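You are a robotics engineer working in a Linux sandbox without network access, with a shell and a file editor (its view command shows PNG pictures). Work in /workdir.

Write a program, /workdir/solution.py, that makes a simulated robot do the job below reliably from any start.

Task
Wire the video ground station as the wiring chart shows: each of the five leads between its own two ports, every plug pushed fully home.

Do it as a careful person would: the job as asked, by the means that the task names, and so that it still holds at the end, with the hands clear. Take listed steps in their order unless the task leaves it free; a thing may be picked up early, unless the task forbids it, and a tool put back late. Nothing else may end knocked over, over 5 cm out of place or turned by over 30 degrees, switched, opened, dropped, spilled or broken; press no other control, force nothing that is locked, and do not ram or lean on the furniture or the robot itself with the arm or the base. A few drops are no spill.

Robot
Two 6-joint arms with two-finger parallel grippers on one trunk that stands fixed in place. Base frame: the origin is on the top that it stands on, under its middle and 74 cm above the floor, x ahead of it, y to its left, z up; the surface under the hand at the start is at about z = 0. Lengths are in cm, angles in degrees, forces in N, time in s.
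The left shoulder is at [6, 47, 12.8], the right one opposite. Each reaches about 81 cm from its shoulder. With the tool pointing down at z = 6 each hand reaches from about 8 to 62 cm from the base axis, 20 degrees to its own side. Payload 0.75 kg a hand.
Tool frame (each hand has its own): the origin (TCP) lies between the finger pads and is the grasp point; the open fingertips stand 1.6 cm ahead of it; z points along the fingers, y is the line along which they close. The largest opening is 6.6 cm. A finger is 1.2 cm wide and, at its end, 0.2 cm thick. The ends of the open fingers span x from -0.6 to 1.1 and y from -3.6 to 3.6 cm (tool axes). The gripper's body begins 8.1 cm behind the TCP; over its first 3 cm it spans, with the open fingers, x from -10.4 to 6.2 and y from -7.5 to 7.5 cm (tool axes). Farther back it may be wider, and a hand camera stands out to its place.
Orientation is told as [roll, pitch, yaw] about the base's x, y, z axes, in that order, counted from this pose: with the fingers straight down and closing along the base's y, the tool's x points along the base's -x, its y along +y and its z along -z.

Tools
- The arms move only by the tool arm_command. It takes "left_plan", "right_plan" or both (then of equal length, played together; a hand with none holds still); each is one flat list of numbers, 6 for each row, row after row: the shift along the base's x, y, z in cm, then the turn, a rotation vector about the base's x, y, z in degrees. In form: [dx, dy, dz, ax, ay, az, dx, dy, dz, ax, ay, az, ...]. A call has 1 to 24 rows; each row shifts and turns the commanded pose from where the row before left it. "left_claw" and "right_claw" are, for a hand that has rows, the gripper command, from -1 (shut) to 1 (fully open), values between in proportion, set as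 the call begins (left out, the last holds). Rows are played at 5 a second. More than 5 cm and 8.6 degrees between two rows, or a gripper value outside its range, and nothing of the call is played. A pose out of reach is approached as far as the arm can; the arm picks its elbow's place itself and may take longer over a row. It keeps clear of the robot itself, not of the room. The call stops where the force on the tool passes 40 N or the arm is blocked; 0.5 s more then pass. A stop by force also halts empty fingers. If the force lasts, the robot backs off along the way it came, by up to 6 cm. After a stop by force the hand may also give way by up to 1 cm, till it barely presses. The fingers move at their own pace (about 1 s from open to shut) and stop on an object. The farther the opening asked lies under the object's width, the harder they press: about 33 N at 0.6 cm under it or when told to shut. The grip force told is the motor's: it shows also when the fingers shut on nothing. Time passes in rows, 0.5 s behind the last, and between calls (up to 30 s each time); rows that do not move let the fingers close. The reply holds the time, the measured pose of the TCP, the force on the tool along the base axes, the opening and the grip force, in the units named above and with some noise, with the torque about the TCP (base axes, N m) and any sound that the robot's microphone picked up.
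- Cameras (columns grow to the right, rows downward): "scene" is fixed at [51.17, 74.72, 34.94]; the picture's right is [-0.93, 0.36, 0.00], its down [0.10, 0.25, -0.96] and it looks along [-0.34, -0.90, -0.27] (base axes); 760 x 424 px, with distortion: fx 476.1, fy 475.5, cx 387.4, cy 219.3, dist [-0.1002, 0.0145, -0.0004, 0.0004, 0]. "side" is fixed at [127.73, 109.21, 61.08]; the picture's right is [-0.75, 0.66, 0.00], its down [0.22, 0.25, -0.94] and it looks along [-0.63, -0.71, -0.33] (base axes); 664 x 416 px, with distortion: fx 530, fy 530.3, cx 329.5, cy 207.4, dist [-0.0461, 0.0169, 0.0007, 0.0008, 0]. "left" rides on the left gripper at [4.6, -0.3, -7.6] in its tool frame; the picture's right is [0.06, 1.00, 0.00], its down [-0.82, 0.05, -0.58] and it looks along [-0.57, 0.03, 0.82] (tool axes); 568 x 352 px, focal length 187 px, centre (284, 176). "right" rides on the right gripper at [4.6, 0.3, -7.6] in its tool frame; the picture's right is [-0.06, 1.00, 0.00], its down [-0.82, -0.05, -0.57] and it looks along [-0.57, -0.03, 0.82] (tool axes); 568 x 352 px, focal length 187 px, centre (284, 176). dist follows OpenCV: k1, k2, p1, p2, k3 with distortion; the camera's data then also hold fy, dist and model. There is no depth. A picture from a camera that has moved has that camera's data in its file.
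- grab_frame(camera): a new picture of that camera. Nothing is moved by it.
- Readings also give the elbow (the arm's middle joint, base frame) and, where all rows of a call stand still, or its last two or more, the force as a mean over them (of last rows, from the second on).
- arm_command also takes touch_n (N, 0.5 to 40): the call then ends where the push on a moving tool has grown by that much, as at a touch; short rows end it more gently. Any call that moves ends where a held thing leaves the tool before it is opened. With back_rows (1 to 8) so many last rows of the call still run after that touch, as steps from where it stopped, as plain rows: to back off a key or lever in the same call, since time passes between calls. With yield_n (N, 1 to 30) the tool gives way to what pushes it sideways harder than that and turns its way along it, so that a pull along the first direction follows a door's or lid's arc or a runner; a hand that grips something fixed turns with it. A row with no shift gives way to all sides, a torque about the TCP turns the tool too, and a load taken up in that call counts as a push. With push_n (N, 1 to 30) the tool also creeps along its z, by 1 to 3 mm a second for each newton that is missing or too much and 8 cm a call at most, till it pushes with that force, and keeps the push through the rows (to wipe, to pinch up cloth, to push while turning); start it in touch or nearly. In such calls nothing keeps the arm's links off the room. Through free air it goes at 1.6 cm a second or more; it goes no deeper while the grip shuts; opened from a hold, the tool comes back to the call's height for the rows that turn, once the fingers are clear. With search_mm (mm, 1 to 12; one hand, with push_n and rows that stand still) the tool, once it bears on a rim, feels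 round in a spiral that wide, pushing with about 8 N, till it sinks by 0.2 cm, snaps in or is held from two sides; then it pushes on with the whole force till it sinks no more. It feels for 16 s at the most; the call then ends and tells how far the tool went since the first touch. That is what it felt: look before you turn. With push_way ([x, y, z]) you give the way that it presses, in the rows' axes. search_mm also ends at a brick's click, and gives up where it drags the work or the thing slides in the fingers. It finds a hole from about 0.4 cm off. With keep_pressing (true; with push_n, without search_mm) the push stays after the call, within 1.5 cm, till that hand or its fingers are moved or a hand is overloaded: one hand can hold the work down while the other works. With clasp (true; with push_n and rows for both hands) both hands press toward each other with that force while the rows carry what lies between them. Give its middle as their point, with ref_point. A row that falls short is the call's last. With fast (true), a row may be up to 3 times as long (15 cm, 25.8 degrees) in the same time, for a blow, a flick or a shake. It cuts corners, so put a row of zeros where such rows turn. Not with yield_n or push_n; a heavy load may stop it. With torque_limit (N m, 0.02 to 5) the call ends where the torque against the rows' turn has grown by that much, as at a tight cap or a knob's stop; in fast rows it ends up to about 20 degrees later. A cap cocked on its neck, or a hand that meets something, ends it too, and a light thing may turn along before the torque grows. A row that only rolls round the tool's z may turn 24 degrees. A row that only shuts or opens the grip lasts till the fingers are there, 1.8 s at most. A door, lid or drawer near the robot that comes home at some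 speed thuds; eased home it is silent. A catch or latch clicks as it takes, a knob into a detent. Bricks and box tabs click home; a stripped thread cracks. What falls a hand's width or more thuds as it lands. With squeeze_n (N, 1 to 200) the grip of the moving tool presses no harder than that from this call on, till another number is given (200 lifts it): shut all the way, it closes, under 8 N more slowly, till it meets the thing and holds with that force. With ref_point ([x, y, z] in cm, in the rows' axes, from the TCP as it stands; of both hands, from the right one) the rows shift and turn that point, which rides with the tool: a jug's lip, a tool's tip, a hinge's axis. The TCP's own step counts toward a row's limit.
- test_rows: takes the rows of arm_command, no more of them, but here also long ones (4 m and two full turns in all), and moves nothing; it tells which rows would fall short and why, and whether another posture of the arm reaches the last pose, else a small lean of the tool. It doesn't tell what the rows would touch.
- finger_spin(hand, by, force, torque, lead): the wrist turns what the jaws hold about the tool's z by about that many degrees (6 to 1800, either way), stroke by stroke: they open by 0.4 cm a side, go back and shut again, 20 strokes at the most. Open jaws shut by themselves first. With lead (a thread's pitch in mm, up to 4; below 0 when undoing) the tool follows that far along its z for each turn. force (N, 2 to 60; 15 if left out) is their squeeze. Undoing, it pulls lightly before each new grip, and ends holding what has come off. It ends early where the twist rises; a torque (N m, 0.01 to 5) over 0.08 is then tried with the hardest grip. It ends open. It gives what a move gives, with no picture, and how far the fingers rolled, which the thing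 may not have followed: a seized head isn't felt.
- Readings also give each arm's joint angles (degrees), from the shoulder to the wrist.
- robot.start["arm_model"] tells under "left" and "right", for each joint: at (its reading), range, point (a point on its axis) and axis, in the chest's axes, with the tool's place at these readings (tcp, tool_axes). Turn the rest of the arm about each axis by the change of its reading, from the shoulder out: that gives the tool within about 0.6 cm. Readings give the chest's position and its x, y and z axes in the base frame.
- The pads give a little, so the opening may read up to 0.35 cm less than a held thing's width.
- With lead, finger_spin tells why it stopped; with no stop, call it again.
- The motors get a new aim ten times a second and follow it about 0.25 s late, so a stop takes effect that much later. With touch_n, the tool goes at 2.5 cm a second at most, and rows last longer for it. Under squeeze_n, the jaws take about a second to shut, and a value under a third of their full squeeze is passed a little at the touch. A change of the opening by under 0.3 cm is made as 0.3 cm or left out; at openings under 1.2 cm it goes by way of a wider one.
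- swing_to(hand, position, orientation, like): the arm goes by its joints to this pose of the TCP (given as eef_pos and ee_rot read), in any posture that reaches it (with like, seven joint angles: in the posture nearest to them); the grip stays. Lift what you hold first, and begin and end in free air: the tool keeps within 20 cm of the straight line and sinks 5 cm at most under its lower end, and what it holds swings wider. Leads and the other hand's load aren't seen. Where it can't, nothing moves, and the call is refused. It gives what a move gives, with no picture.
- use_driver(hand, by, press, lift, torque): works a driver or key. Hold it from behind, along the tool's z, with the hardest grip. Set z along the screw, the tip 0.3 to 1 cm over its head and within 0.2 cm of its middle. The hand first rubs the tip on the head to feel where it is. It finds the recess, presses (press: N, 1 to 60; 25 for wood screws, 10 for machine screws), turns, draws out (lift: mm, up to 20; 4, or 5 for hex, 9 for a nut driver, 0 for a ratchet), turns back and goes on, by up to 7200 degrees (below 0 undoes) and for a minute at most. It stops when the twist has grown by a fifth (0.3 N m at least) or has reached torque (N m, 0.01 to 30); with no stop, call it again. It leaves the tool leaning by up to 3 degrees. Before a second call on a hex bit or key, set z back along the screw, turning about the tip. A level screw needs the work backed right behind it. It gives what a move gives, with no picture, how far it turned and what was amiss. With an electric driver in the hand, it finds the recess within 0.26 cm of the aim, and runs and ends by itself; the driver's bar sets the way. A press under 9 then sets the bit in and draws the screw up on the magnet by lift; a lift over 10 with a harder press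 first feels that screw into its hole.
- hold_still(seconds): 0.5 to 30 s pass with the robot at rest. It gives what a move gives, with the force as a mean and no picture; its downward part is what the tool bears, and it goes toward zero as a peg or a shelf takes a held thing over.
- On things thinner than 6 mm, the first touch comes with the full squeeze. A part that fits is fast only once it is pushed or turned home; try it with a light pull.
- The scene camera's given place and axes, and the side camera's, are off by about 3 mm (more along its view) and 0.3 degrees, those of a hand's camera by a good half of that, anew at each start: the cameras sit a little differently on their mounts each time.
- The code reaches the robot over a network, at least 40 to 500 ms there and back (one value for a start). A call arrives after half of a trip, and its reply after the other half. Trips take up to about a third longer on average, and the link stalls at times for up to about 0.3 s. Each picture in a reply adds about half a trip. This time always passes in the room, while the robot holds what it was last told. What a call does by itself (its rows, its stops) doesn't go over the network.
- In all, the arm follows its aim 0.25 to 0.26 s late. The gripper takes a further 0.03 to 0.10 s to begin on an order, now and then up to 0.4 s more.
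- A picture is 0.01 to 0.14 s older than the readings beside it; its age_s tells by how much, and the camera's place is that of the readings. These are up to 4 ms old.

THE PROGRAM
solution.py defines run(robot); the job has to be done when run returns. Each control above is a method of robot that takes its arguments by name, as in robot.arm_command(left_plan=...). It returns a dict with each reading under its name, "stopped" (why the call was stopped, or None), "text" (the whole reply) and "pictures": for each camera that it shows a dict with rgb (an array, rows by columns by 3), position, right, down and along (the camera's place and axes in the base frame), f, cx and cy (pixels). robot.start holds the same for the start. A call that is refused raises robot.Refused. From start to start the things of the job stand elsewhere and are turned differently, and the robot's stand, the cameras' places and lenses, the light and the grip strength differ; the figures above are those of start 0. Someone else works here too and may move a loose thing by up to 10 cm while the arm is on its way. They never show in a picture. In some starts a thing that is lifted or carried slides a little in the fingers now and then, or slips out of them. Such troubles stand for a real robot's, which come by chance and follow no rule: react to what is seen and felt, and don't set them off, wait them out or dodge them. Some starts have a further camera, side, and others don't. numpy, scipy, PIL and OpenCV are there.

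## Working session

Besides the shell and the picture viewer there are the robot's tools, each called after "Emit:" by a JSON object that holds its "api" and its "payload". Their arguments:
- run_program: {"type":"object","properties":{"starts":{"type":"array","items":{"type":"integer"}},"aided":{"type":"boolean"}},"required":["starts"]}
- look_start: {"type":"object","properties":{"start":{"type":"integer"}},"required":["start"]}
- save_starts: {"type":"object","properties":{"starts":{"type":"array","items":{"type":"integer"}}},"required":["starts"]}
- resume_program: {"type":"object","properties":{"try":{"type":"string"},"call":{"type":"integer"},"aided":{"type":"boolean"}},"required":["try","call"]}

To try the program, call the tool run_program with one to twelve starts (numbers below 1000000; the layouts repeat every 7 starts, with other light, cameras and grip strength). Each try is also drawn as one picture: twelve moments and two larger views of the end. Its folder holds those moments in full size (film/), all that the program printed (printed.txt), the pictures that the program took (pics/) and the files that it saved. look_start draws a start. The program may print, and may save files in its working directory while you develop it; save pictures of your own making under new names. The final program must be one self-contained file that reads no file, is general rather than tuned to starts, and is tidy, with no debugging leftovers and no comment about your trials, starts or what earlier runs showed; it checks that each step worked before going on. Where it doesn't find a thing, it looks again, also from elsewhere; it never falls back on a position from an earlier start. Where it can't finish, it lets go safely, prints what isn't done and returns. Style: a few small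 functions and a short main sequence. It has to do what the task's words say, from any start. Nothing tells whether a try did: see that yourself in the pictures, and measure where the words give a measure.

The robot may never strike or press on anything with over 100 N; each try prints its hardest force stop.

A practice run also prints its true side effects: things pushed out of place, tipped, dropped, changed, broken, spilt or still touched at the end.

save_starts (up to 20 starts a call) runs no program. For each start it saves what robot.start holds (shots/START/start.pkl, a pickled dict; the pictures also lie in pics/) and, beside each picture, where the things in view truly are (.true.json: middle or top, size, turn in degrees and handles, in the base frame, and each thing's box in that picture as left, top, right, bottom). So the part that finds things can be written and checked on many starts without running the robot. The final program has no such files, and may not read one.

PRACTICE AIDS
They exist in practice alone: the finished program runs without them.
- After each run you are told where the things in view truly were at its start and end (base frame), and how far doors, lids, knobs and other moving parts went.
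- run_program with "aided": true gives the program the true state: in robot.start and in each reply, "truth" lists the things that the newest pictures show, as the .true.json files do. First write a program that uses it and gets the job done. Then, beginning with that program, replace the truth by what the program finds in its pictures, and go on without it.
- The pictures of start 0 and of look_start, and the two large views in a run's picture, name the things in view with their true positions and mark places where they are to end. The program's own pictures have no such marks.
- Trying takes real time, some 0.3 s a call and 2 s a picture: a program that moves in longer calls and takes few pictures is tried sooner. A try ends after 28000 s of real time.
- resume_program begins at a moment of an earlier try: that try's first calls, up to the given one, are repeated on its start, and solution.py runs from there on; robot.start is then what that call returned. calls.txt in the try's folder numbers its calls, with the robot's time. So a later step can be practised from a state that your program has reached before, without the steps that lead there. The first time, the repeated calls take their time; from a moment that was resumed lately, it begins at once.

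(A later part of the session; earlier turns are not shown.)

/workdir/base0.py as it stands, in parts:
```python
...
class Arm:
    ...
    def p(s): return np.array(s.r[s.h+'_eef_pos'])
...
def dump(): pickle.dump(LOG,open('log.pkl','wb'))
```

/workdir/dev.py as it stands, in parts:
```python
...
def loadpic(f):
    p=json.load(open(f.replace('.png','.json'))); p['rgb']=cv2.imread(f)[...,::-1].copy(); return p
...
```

View /workdir/v/a.png

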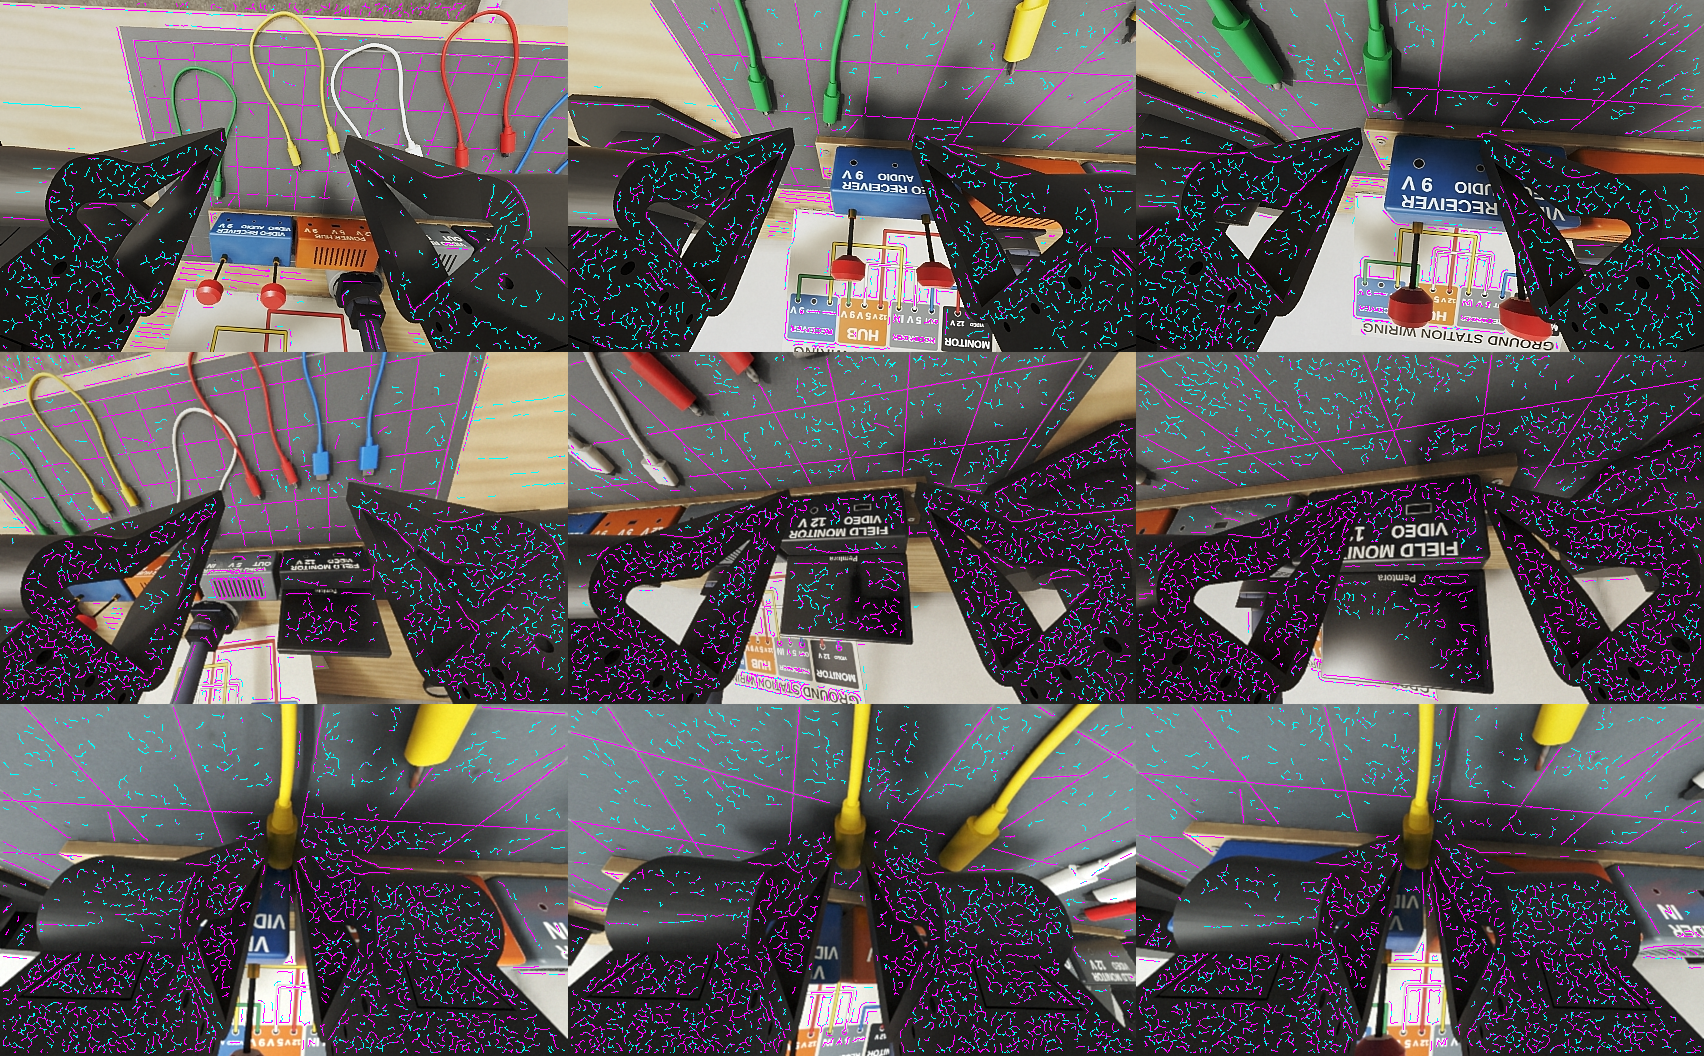

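```bash
cd /workdir; cat > loc.py <<'EOF'
import numpy as np, cv2
from scipy.spatial.transform import Rotation as Rot
from scipy import ndimage as ndi

CELL=5.0
GRID0=np.array([1.0,3.0])
MAT=np.array([[13.2,-36.0],[37.0,34.5]])
def turn(w): return Rot.from_rotvec(w).as_matrix()

def line_filters(count=24):
    y,x=np.mgrid[-10:11,-10:11]
    out=[]
    for a in np.arange(count)*np.pi/count:
        s,t=x*np.cos(a)+y*np.sin(a),-x*np.sin(a)+y*np.cos(a)
        bell=np.exp(-s**2/(2*1.15**2)-t**2/(2*4.0**2))
        k=(1-s**2/1.15**2)*bell
        k-=bell*k.sum()/bell.sum()
        out.append((k/np.linalg.norm(k)).astype(np.float32))
    return out
FILTERS=line_filters()

def grid_marks(rgb,rows=260):
    im=rgb[:rows].astype(np.float32)
    g=np.sqrt(im.mean(2)+10)
    resp=np.array([cv2.filter2D(g,-1,k) for k in FILTERS])
    soft=cv2.GaussianBlur(im,(0,0),1.0)
    sat=(soft.max(2)-soft.min(2))/(soft.max(2)+10)
    gs=cv2.GaussianBlur(g,(0,0),1.0)
    span=ndi.maximum_filter(gs,7)/ndi.minimum_filter(gs,7)
    plain=(ndi.maximum_filter(sat,7)<0.33)&(span<1.25)&(soft.mean(2)>38)
    plain[:4]=plain[-4:]=plain[:,:4]=plain[:,-4:]=False
    noise=1.48*np.median(np.abs(resp[::6,plain]))
    best=resp.max(0)
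    v,u=np.nonzero(plain&(best>4*noise))
    k=resp[:,v,u].argmax(0); m=len(FILTERS)
    peak=lambda a,b,c:0.5*(a-c)/np.minimum(a-2*b+c,-1e-6)
    ang=(k+peak(resp[k-1,v,u],best[v,u],resp[(k+1)%m,v,u]))*np.pi/m
    n=np.c_[np.cos(ang),np.sin(ang)]
    e=np.where(np.abs(n[:,:1])>np.abs(n[:,1:]),[1,0],[0,1])
    a,b,c=resp[k,v-e[:,1],u-e[:,0]],best[v,u],resp[k,v+e[:,1],u+e[:,0]]
    ok=(b>a)&(b>=c)
    uv=np.c_[u,v]+peak(a,b,c)[:,None]*e
    return uv[ok],n[ok],np.minimum(b[ok]/noise/10,1)

class View:
    def __init__(s,p):
        s.rgb=p['rgb']; s.f=p['f']; s.mid=np.array([p['cx'],p['cy']])
        s.R=Rot.from_matrix(np.array([p['right'],p['down'],p['along']]).T).as_matrix(); s.c=np.array(p['position'],float)
        s.R0,s.c0=s.R.copy(),s.c.copy()
    def rays(s,uv): uv=np.atleast_2d(uv); return np.c_[(uv-s.mid)/s.f,np.ones(len(uv))]@s.R.T
    def hit(s,uv,axis,at):
        d=s.rays(uv); return s.c+d*((at-s.c[axis])/d[:,axis])[:,None]
    def pixels(s,X):
        q=(np.asarray(X,float)-s.c)@s.R; return s.mid+s.f*q[...,:2]/np.maximum(q[...,2:],0.1)
    def sample(s,X,im=None):
        uv=s.pixels(X).astype(np.float32)
        return cv2.remap(s.rgb if im is None else im,uv[...,0],uv[...,1],cv2.INTER_CUBIC)

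def grid_terms(x,n,R,c,f):
    d=x@R.T
    g=c+d*(c[2]/np.maximum(-d[:,2],1e-3))[:,None]
    on=np.all((g[:,:2]>MAT[0])&(g[:,:2]<MAT[1]),1)
    skew=[]
    for D in (np.array([0,1.,0]),np.array([1.,0,0])):
        m=np.cross(d,D)@R
        skew.append((m[:,0]*n[:,1]-m[:,1]*n[:,0])/np.hypot(m[:,0],m[:,1]))
    ax=(np.abs(skew[1])<np.abs(skew[0])).astype(int); i=np.arange(len(x))
    skew=np.where(ax,skew[1],skew[0])
    P=g.copy(); P[:,2]=0; P[i,ax]=GRID0[ax]+np.round((g[i,ax]-GRID0[ax])/CELL)*CELL
    D=np.eye(3)[1-ax]
    m=np.cross(P-c,D); k=f/np.linalg.norm((m@R)[:,:2],axis=1)
    return (m*d).sum(1)*k,np.c_[np.cross(d,m),np.cross(d,D)]*k[:,None],skew,on,ax

def fit_grid(view,marks,R,c,scales,sd):
    uv,n,wt=marks; x=np.c_[(uv-view.mid)/view.f,np.ones(len(uv))]
    prior=np.diag(1/np.square(sd))
    for s in scales:
        r,J,skew,on,ax=grid_terms(x,n,R,c,view.f)
        w=wt*on*np.exp(-0.5*(skew/(0.06+0.008*s))**2)/(1+(r/s)**2)**2
        k=0.3/s**2
        H=k*(J.T*w)@J+prior
        off=np.r_[Rot.from_matrix(R@view.R.T).as_rotvec(),c-view.c]
        step=-np.linalg.solve(H,k*(J.T*w)@r+prior@off)
        R,c=turn(step[:3])@R,c+step[3:]
    return w.sum(),R,c,H,w,ax

def locate(view,sd=(.06,)*3+(1.,)*3,tries=24):
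    marks=grid_marks(view.rgb); rng=np.random.default_rng(0)
    few=tuple(a[::max(1,len(marks[0])//700)] for a in marks)
    fits=[fit_grid(view,few,turn(e[:3])@view.R,view.c+e[3:],(12,10,8,6,4,3,2,1.5,1),sd) for e in rng.normal(size=(tries,6))*sd*(np.arange(tries)>0)[:,None]*0.8]
    _,R,c,*_=max(fits,key=lambda f:f[0])
    sc,view.R,view.c,H,w,ax=fit_grid(view,marks,R,c,(1.5,1,1,.7,.7,.7,.7),sd)
    view.score=sc; view.cov=np.linalg.inv(H); view.dbg=(marks,w,ax,sorted([f[0] for f in fits])[::-1])
    return view
def draw(view):
    im=view.rgb.copy(); marks,w,ax,_=view.dbg
    for (u,v),ww in zip(marks[0],w): im[int(round(v)),int(round(u))]=(0,255,0) if ww>0.15 else (255,0,255)
    return im
EOF
cat > t1.py <<'EOF'
from dev import *; from loc import *
import glob,time,sys
np.set_printoptions(precision=2,suppress=True,linewidth=200)
fs=sorted(glob.glob('runs/004_start4/pics/*_left.png'))[1:12]+sorted(glob.glob('runs/004_start5/pics/*_right.png'))[1:12]+sorted(glob.glob('runs/003_start1/pics/*_left.png'))[1:]
out=[]
for f in fs:
    v=View(loadpic(f)); t=time.time(); locate(v)
    s=np.array(v.dbg[3])
    print(f[9:],'%.2fs'%(time.time()-t),'sc %4d'%v.score,v.c0,'dc',v.c-v.c0,'dw',Rot.from_matrix(v.R@v.R0.T).as_rotvec(degrees=True),'sd',np.sqrt(np.diag(v.cov))*np.r_[[57.3]*3,[10]*3],(s>0.9*s[0]).sum())
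    out.append(draw(v)[:200])
cv2.imwrite('v/a.png',np.vstack([np.hstack(out[i:i+3]) for i in (0,3,11,14,23,29)])[...,::-1])
EOF
python3 t1.py
```

```text
start4/pics/005_left.png 0.30s sc 1645 [31.06 14.3  28.37] dc [0.47 0.45 0.65] dw [ 2.69 -2.98 -0.53] sd [0.05 0.13 0.02 0.67 0.3  0.16] 1
start4/pics/007_left.png 0.28s sc 1296 [27.45 22.67 14.92] dc [0.8  0.78 0.26] dw [ 3.33 -1.82 -2.54] sd [0.05 0.12 0.03 0.33 0.19 0.18] 3
start4/pics/010_left.png 0.28s sc  760 [23.9  22.37  8.94] dc [0.78 0.94 0.13] dw [ 2.97 -1.45 -3.38] sd [0.05 0.16 0.05 0.31 0.15 0.2 ] 2
start4/pics/012_left.png 0.26s sc 1499 [27.14 14.6  13.47] dc [0.74 0.76 0.18] dw [ 3.07 -2.21 -2.5 ] sd [0.03 0.09 0.03 0.22 0.14 0.13] 2
start4/pics/014_left.png 0.27s sc 1044 [23.88 14.05  9.54] dc [0.71 0.87 0.07] dw [ 2.87 -2.02 -3.06] sd [0.03 0.13 0.04 0.26 0.11 0.17] 4
start4/pics/017_left.png 0.28s sc 1771 [27.36  6.43 13.32] dc [0.63 0.73 0.17] dw [ 2.94 -2.64 -2.09] sd [0.02 0.08 0.02 0.19 0.11 0.13] 2
start4/pics/019_left.png 0.28s sc 1207 [23.86  6.25  9.43] dc [0.64 0.84 0.02] dw [ 2.79 -2.54 -2.7 ] sd [0.02 0.12 0.03 0.23 0.1  0.15] 3
start4/pics/021_left.png 0.29s sc 1841 [27.36 -1.38 13.25] dc [0.51 0.73 0.11] dw [ 2.86 -3.01 -1.39] sd [0.02 0.08 0.02 0.19 0.1  0.14] 4
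start4/pics/024_left.png 0.28s sc 1105 [23.71 -1.79  9.4 ] dc [ 0.55  0.81 -0.03] dw [ 2.74 -2.85 -2.02] sd [0.03 0.13 0.03 0.25 0.1  0.17] 2
start4/pics/028_left.png 0.28s sc 1167 [23.3  24.3  12.77] dc [0.83 0.72 0.33] dw [ 2.97 -1.96 -2.77] sd [0.07 0.13 0.03 0.3  0.19 0.13] 6
start4/pics/029_left.png 0.28s sc 1155 [23.28 24.32 12.74] dc [0.84 0.72 0.34] dw [ 2.97 -1.96 -2.77] sd [0.07 0.13 0.03 0.3  0.19 0.13] 6
start5/pics/058_right.png 0.29s sc 1734 [ 30.85 -20.51  28.  ] dc [-0.71  1.    0.01] dw [ 6.33  1.36 -3.98] sd [0.04 0.13 0.02 0.67 0.24 0.17] 1
start5/pics/060_right.png 0.28s sc 1440 [ 27.76 -26.34  14.65] dc [-0.28  1.13  0.16] dw [ 4.03 -0.6  -7.03] sd [0.04 0.1  0.03 0.27 0.17 0.2 ] 3
start5/pics/063_right.png 0.29s sc 1114 [ 23.76 -26.4    8.96] dc [-0.21  1.23  0.1 ] dw [ 2.61 -1.15 -7.76] sd [0.03 0.12 0.03 0.22 0.12 0.15] 8
start5/pics/065_right.png 0.29s sc 1528 [ 27.47 -20.64  13.21] dc [-0.35  1.09  0.11] dw [ 3.79 -0.02 -7.33] sd [0.03 0.08 0.03 0.2  0.13 0.13] 2
start5/pics/067_right.png 0.30s sc  997 [ 24.08 -20.06   9.67] dc [-0.23  1.24  0.16] dw [ 2.83 -0.5  -7.8 ] sd [0.03 0.14 0.03 0.25 0.12 0.18] 7
start5/pics/069_right.png 0.29s sc 1510 [ 27.2  -12.51  13.37] dc [-0.36  1.11  0.18] dw [ 3.86  0.7  -7.17] sd [0.03 0.09 0.02 0.22 0.12 0.15] 3
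start5/pics/072_right.png 0.36s sc  902 [ 23.87 -12.12   9.5 ] dc [-0.16  1.28  0.23] dw [ 2.86  0.3  -7.67] sd [0.04 0.22 0.04 0.41 0.13 0.29] 5
start5/pics/074_right.png 0.28s sc 1444 [27.32 -4.44 13.11] dc [-0.34  1.13  0.19] dw [ 3.92  1.43 -6.81] sd [0.03 0.09 0.02 0.21 0.13 0.14] 3
start5/pics/076_right.png 0.27s sc  922 [23.96 -4.02  9.64] dc [-0.19  1.28  0.31] dw [ 3.06  1.   -7.36] sd [0.04 0.17 0.04 0.33 0.17 0.21] 5
start5/pics/080_right.png 0.26s sc 1594 [ 29.9  -28.04  15.55] dc [-0.53  0.9   0.18] dw [ 5.98  0.07 -6.06] sd [0.03 0.07 0.02 0.2  0.12 0.11] 3
start5/pics/082_right.png 0.26s sc 1080 [ 31.21 -29.01  10.14] dc [-0.21  0.94  0.12] dw [ 3.54 -1.71 -7.29] sd [0.04 0.06 0.04 0.13 0.14 0.11] 4
start1/pics/006_left.png 0.26s sc 1337 [26.38 17.1  10.35] dc [-0.16  0.49 -0.26] dw [-0.24 -3.   -0.01] sd [0.03 0.07 0.02 0.14 0.09 0.1 ] 16
start1/pics/008_left.png 0.26s sc 1335 [26.81 16.69  8.06] dc [-0.15  0.53 -0.25] dw [-0.23 -2.98 -0.11] sd [0.03 0.06 0.02 0.09 0.07 0.07] 13
start1/pics/011_left.png 0.28s sc 1114 [26.85 16.7   6.82] dc [-0.15  0.55 -0.24] dw [-0.18 -3.01 -0.16] sd [0.03 0.06 0.02 0.08 0.07 0.06] 13
start1/pics/014_left.png 0.26s sc 1129 [26.83 16.73  6.81] dc [-0.17  0.55 -0.23] dw [-0.18 -2.99 -0.16] sd [0.03 0.06 0.02 0.08 0.07 0.07] 13
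start1/pics/016_left.png 0.25s sc 1168 [26.76 16.79  6.83] dc [-0.16  0.54 -0.25] dw [-0.17 -3.04 -0.17] sd [0.03 0.06 0.02 0.07 0.07 0.07] 13
start1/pics/018_left.png 0.28s sc 1278 [26.59 17.02  9.12] dc [-0.15  0.52 -0.26] dw [-0.2  -3.06 -0.05] sd [0.03 0.07 0.02 0.11 0.08 0.09] 15
start1/pics/022_left.png 0.29s sc 1424 [25.71 13.75  8.33] dc [-0.25  0.53 -0.28] dw [-0.5  -2.95 -0.19] sd [0.02 0.06 0.02 0.08 0.07 0.08] 13
start1/pics/025_left.png 0.27s sc 1013 [23.69 13.78  8.23] dc [-0.27  0.53 -0.29] dw [-0.58 -2.95 -0.16] sd [0.02 0.1  0.03 0.14 0.09 0.12] 11
start1/pics/051_left.png 0.28s sc 1002 [23.35 13.81  8.49] dc [-0.26  0.53 -0.28] dw [-0.6  -2.92 -0.15] sd [0.03 0.12 0.03 0.2  0.09 0.13] 16
start1/pics/055_left.png 0.26s sc 1074 [23.13 14.23  9.56] dc [-0.25  0.44 -0.28] dw [-0.66 -2.88 -0.12] sd [0.03 0.13 0.03 0.23 0.1  0.14] 16
```

View /workdir/v/a.png

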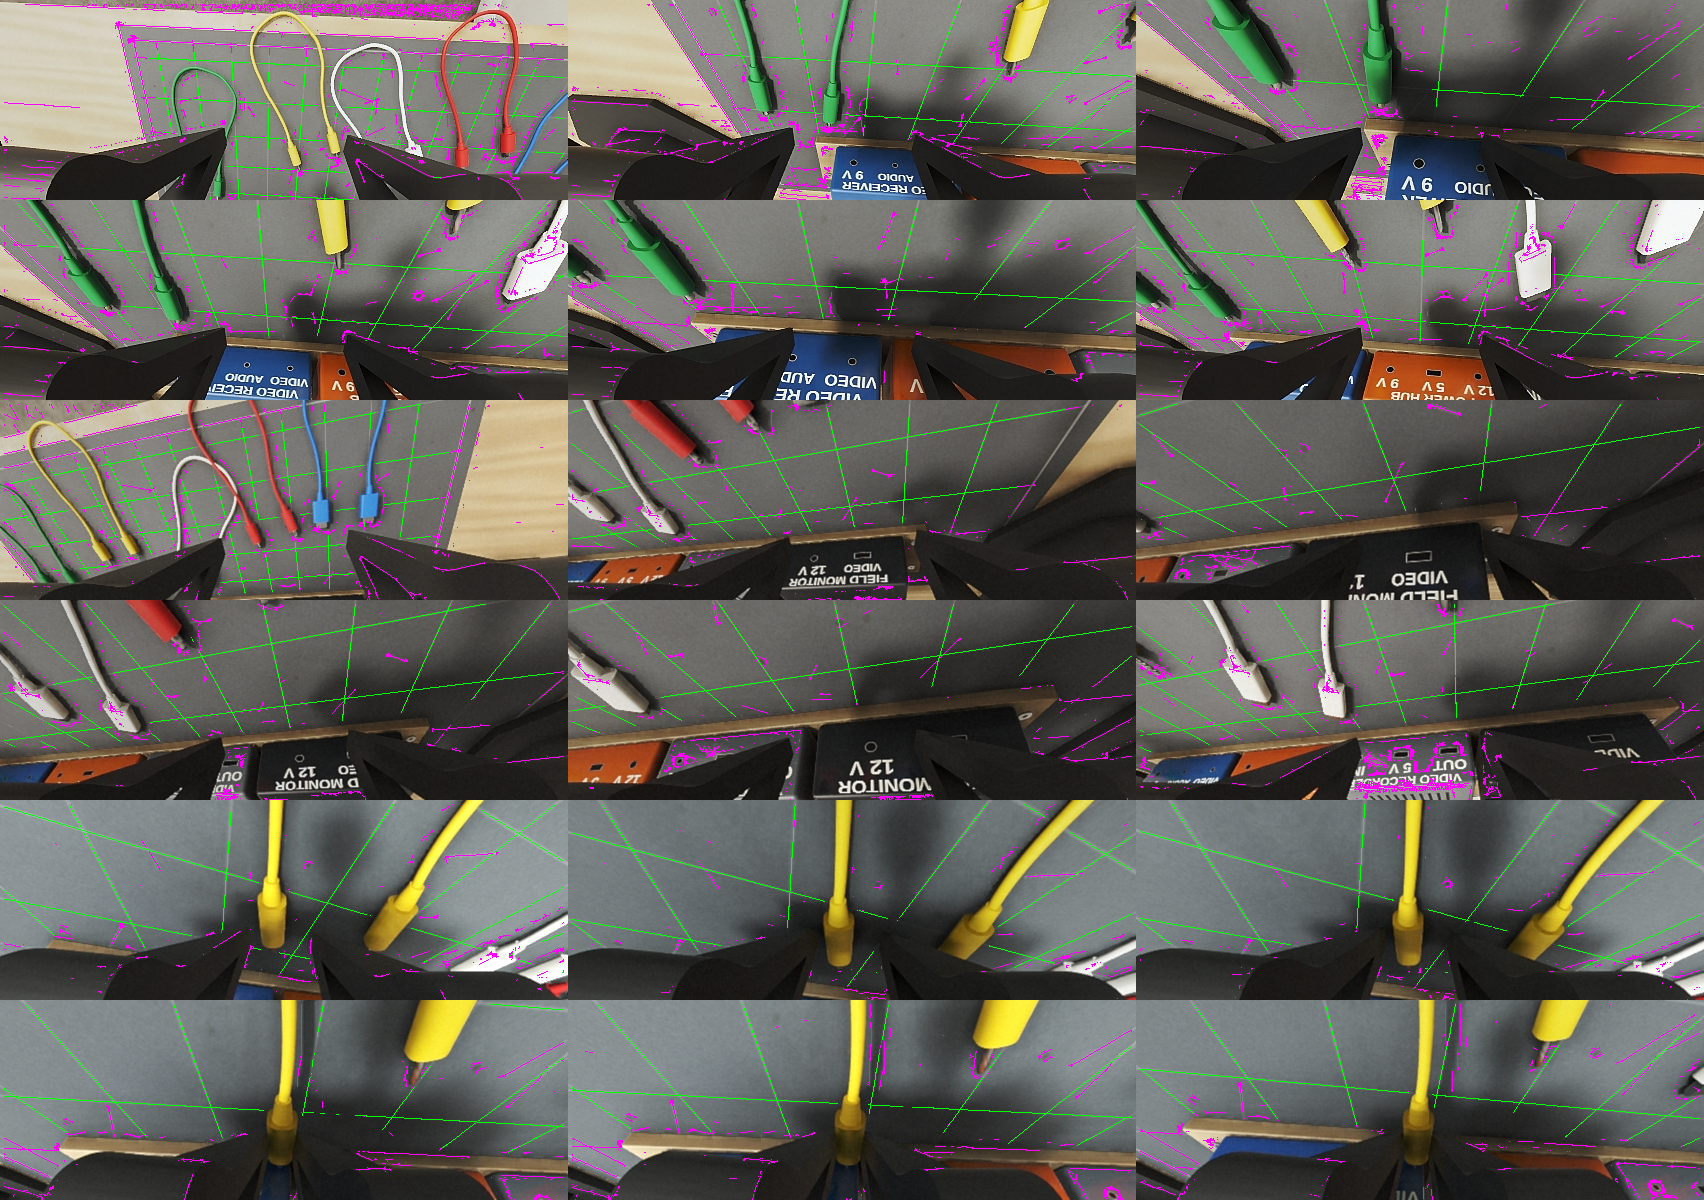

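```bash
cd /workdir; sed -i 's/GRID0=np.array(\[1.0,3.0\])/GRID0=np.array([1.0,2.5])/' loc.py; cat > t2.py <<'EOF'
from dev import *; from loc import *
import glob,time,sys
np.set_printoptions(precision=2,suppress=True,linewidth=200)
V={}
for run in ('004_start4','004_start5','002_start1'):
    L=pickle.load(open(f'runs/{run}/log.pkl','rb'))
    vs=[]
    for e in L:
        r=e[-1]
        if e[0]=='grab':
            for c,p in r['pictures'].items():
                if c in('left','right'):
                    v=locate(View(p),tries=40); v.hand=c; v.truth=r.get('truth'); v.dbg=None; vs.append(v)
    V[run]=vs
    print(run,[(v.hand[0],int(v.score)) for v in vs])
pickle.dump(V,open('views.pkl','wb'))
EOF
python3 t2.py; cat > t3.py <<'EOF'
from dev import *; from loc import *
V=pickle.load(open('views.pkl','rb'))
def face(v,x,y0=-32,y1=28,res=0.04):
    y,z=np.meshgrid(np.arange(y0,y1,res),np.arange(8,-0.5,-res))
    X=np.stack([x+0*y,y,z],-1); im=v.sample(X).astype(np.float32)
    uv=v.pixels(X); ok=(np.abs(uv[...,0]-284)<25+0.55*(uv[...,1]-80))&(uv[...,1]<350)&(uv[...,1]>5)
    return im,ok
rows=[]
for run,vs in V.items():
    vs=[v for v in vs if v.R[0,2]<-0.8 and abs(v.R[1,2])<0.2 and v.c[0]<30]
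    sc=[]
    xs=np.arange(11,12.6,0.1)
    for x in xs:
        F=[face(v,x,res=0.08) for v in vs]
        G=np.array([cv2.GaussianBlur(f[0].mean(2),(0,0),1)-cv2.GaussianBlur(f[0].mean(2),(0,0),4) for f in F])*np.array([f[1] for f in F])
        G=G[:,20:70]
        sc.append(((G.sum(0)**2).sum()-(G**2).sum())/(G**2).sum())
    k=np.argmax(sc); a,b,c=sc[k-1:k+2]; x=xs[k]+0.05*(a-c)/(a-2*b+c); print(run,len(vs),x)
    F=[face(v,x) for v in vs]; W=np.array([f[1]/(v.c[0]-x)**4 for f,v in zip(F,vs)])[...,None]
    im=(np.array([f[0] for f in F])*W).sum(0)/(W.sum(0)+1e-12)
    im=(255*(np.clip(im,0,255)/255)**0.6).astype(np.uint8)
    for y in range(-30,28,2): cv2.putText(im,str(y),(int((y+32)*25)-6,208),0,.35,(255,255,0),1); cv2.line(im,(int((y+32)*25),190),(int((y+32)*25),198),(255,255,0))
    rows.append(im)
cv2.imwrite('v/a.png',np.vstack(rows)[...,::-1])
EOF
python3 t3.py
```

```text
004_start4 [('l', 1654), ('l', 1306), ('l', 762), ('l', 1505), ('l', 1043), ('l', 1771), ('l', 1207), ('l', 1841), ('l', 1105), ('l', 1179), ('l', 1166), ('l', 1308), ('l', 1959), ('l', 1565), ('l', 1278), ('l', 1814), ('l', 1352), ('l', 1336), ('r', 1314), ('r', 1161), ('r', 749), ('r', 1280), ('r', 771), ('r', 1374), ('r', 890), ('r', 1496), ('r', 963), ('r', 1191), ('r', 1008), ('r', 890), ('r', 1615), ('r', 1251), ('r', 919)]
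004_start5 [('l', 1762), ('l', 1231), ('l', 966), ('l', 1444), ('l', 1012), ('l', 1702), ('l', 991), ('l', 1680), ('l', 978), ('l', 1330), ('l', 1323), ('l', 1441), ('l', 2200), ('l', 1784), ('l', 1483), ('l', 1156), ('l', 1145), ('l', 1001), ('r', 1721), ('r', 1424), ('r', 1100), ('r', 1521), ('r', 997), ('r', 1510), ('r', 902), ('r', 1444), ('r', 922), ('r', 1576), ('r', 1058), ('r', 1032), ('r', 1935), ('r', 1393), ('r', 1051)]
002_start1 [('r', 1429), ('l', 1748), ('l', 1473), ('l', 1017), ('l', 929), ('l', 795)]Traceback (most recent call last):
  File "/workdir/t3.py", line 18, in <module>
    k=np.argmax(sc); a,b,c=sc[k-1:k+2]; x=xs[k]+0.05*(a-c)/(a-2*b+c); print(run,len(vs),x)
                     ^^^^^
ValueError: not enough values to unpack (expected 3, got 2)
```

View /workdir/v/a.png

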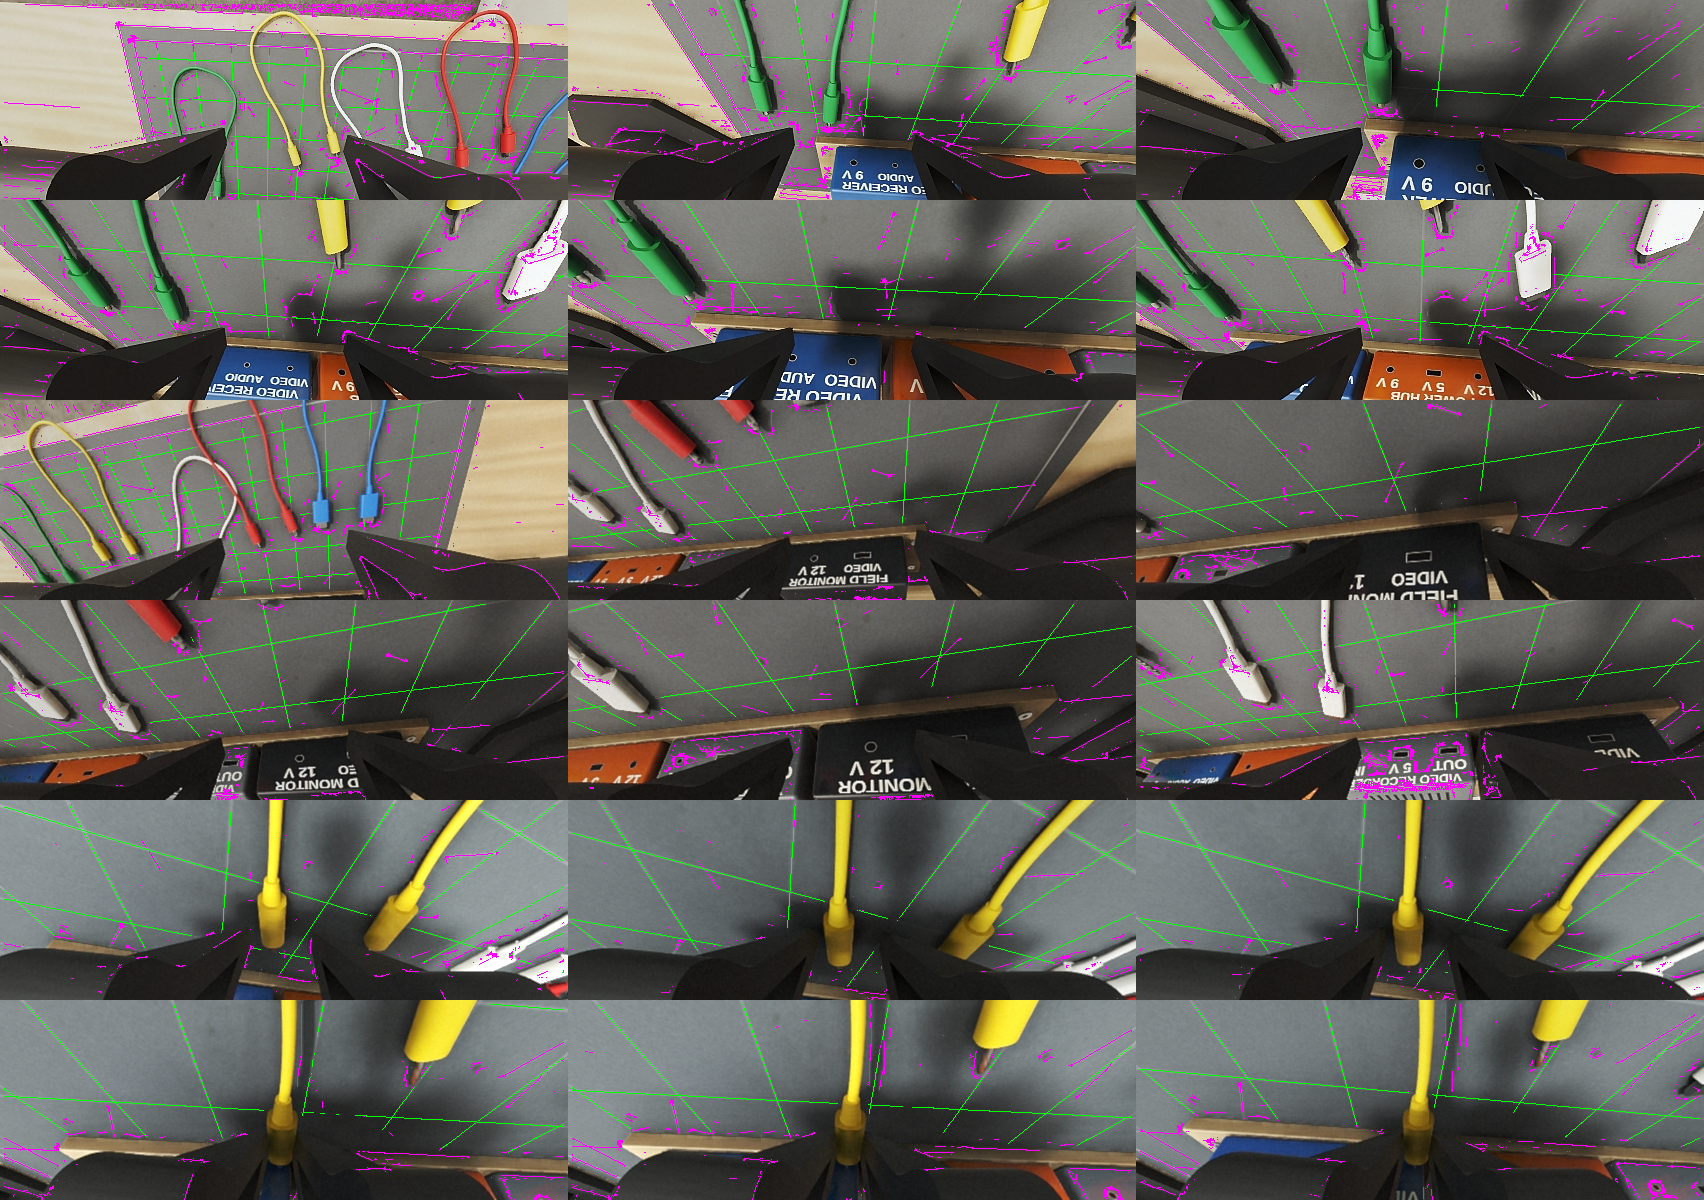

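```bash
cd /workdir; sed -i 's/xs=np.arange(11,12.6,0.1)/xs=np.arange(10.5,14,0.1)/; s/k=np.argmax(sc);/print(np.round(sc,2)); k=1+np.argmax(sc[1:-1]);/' t3.py; rm v/a.png; python3 t3.py
```

```text
[0.05 0.05 0.03 0.02 0.01 0.02 0.03 0.05 0.08 0.11 0.15 0.2  0.25 0.3
 0.35 0.4  0.45 0.53 0.61 0.72 0.87 1.1  1.4  1.72 1.97 2.03 1.88 1.59
 1.27 1.   0.82 0.68 0.57 0.46 0.37]
004_start4 16 12.980024004355064
[-0.05 -0.04 -0.02 -0.01  0.01  0.03  0.05  0.07  0.09  0.11  0.14  0.18
  0.24  0.3   0.37  0.44  0.53  0.63  0.76  0.9   1.07  1.29  1.6   1.98
  2.29  2.37  2.19  1.83  1.46  1.16  0.94  0.77  0.63  0.52  0.43]
004_start5 18 12.980570018291465
[-0.04 -0.04 -0.03 -0.03 -0.02 -0.02 -0.02 -0.01 -0.    0.01  0.01  0.01
  0.01  0.01  0.02  0.03  0.04  0.05  0.06  0.06  0.06  0.06  0.05  0.06
  0.06  0.06  0.06  0.05  0.05  0.04  0.04  0.03  0.03  0.03  0.03]
002_start1 4 12.397889528283843
```

View /workdir/v/a.png

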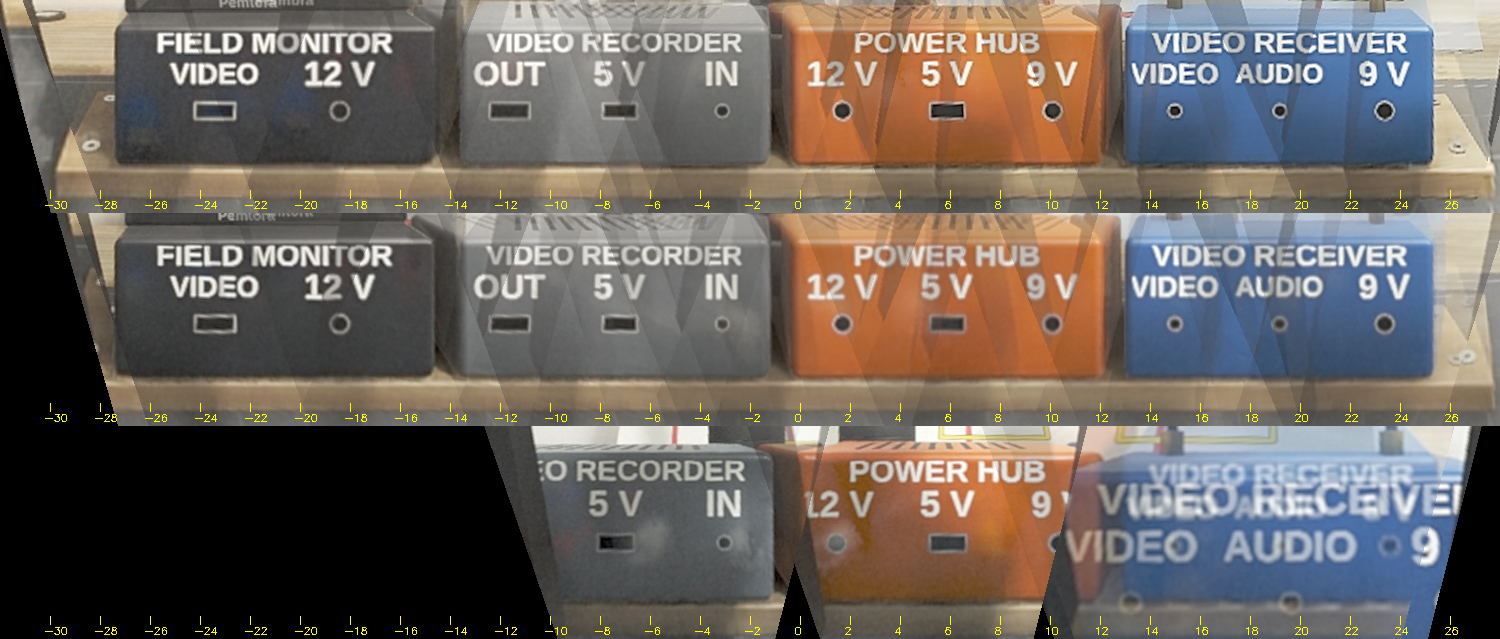

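```bash
cd /workdir; cat > t4.py <<'EOF'
from dev import *; from loc import *
np.set_printoptions(precision=2,suppress=True,linewidth=200)
V=pickle.load(open('views.pkl','rb'))
for v in V['002_start1']: print(v.c-v.c0,Rot.from_matrix(v.R@v.R0.T).as_rotvec(degrees=True))
rows=[]
for col,run,i0 in (('green','004_start5',9),('yellow','004_start5',12),('white','004_start4',15),('blue','004_start5',27),('red','004_start5',30)):
    vs=V[run][i0:i0+3]; t=[t for t in vs[0].truth if t['name']==col+' plug'][0]
    a=np.radians(t['yaw']+90); ex=np.array([np.cos(a),np.sin(a),0]); ey=np.array([-ex[1],ex[0],0]); c=np.array(t['centre'])
    s,q=np.meshgrid(np.arange(-4,3.5,1/70),np.arange(1.8,-1.8,-1/70))
    row=[]
    for v,e in zip(vs,(ey,ey,np.array([0,0,1.]))):
        im=v.sample(c+s[...,None]*ex+q[...,None]*e); im=(255*(im/255)**0.7).astype(np.uint8)
        for k in range(-4,4): cv2.line(im,(int((k+4)*70),0),(int((k+4)*70),10),(255,255,0)); cv2.putText(im,str(k),(int((k+4)*70),22),0,.4,(255,255,0),1)
        cv2.drawMarker(im,(280,126),(255,0,255),0,10)
        row.append(im); print(col,(v.c-c)@np.array([ex,ey,[0,0,1]]).T,end=' ')
    print()
    rows.append(np.hstack(row))
cv2.imwrite('v/a.png',np.vstack(rows)[...,::-1])
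EOF
python3 t4.py
```

```text
[ 0.74 -0.54  0.01] [ 2.95  2.91 -2.86]
[-0.35 -0.43 -0.07] [-0.84 -2.88 -0.49]
[-0.21 -0.03 -0.25] [-0.2  -2.93 -0.08]
[ 4.77  0.02 -0.24] [-0.4  -3.02 -0.34]
[-0.37 -0.06 -0.4 ] [-0.82 -2.82  0.13]
[-0.49 -0.23 -0.43] [-1.05 -2.61  0.64]
green [-7.23 -0.21 12.55] green [-6.33 -0.64 10.14] green [-5.58 -4.04  9.32] 
yellow [-4.71 -0.39 14.33] yellow [-6.1  -0.8   9.95] yellow [-5.5  -3.79  9.34] 
white [-4.11 -0.27 14.39] white [-6.36 -1.25  8.39] white [-6.51 -1.38  8.38] 
blue [-3.57 -0.56 15.13] blue [-5.2   0.37  9.66] blue [-4.5   3.42  9.69] 
red [-4.09  0.02 13.8 ] red [-5.48 -0.68 10.  ] red [-3.34  4.74  9.5 ] 
```

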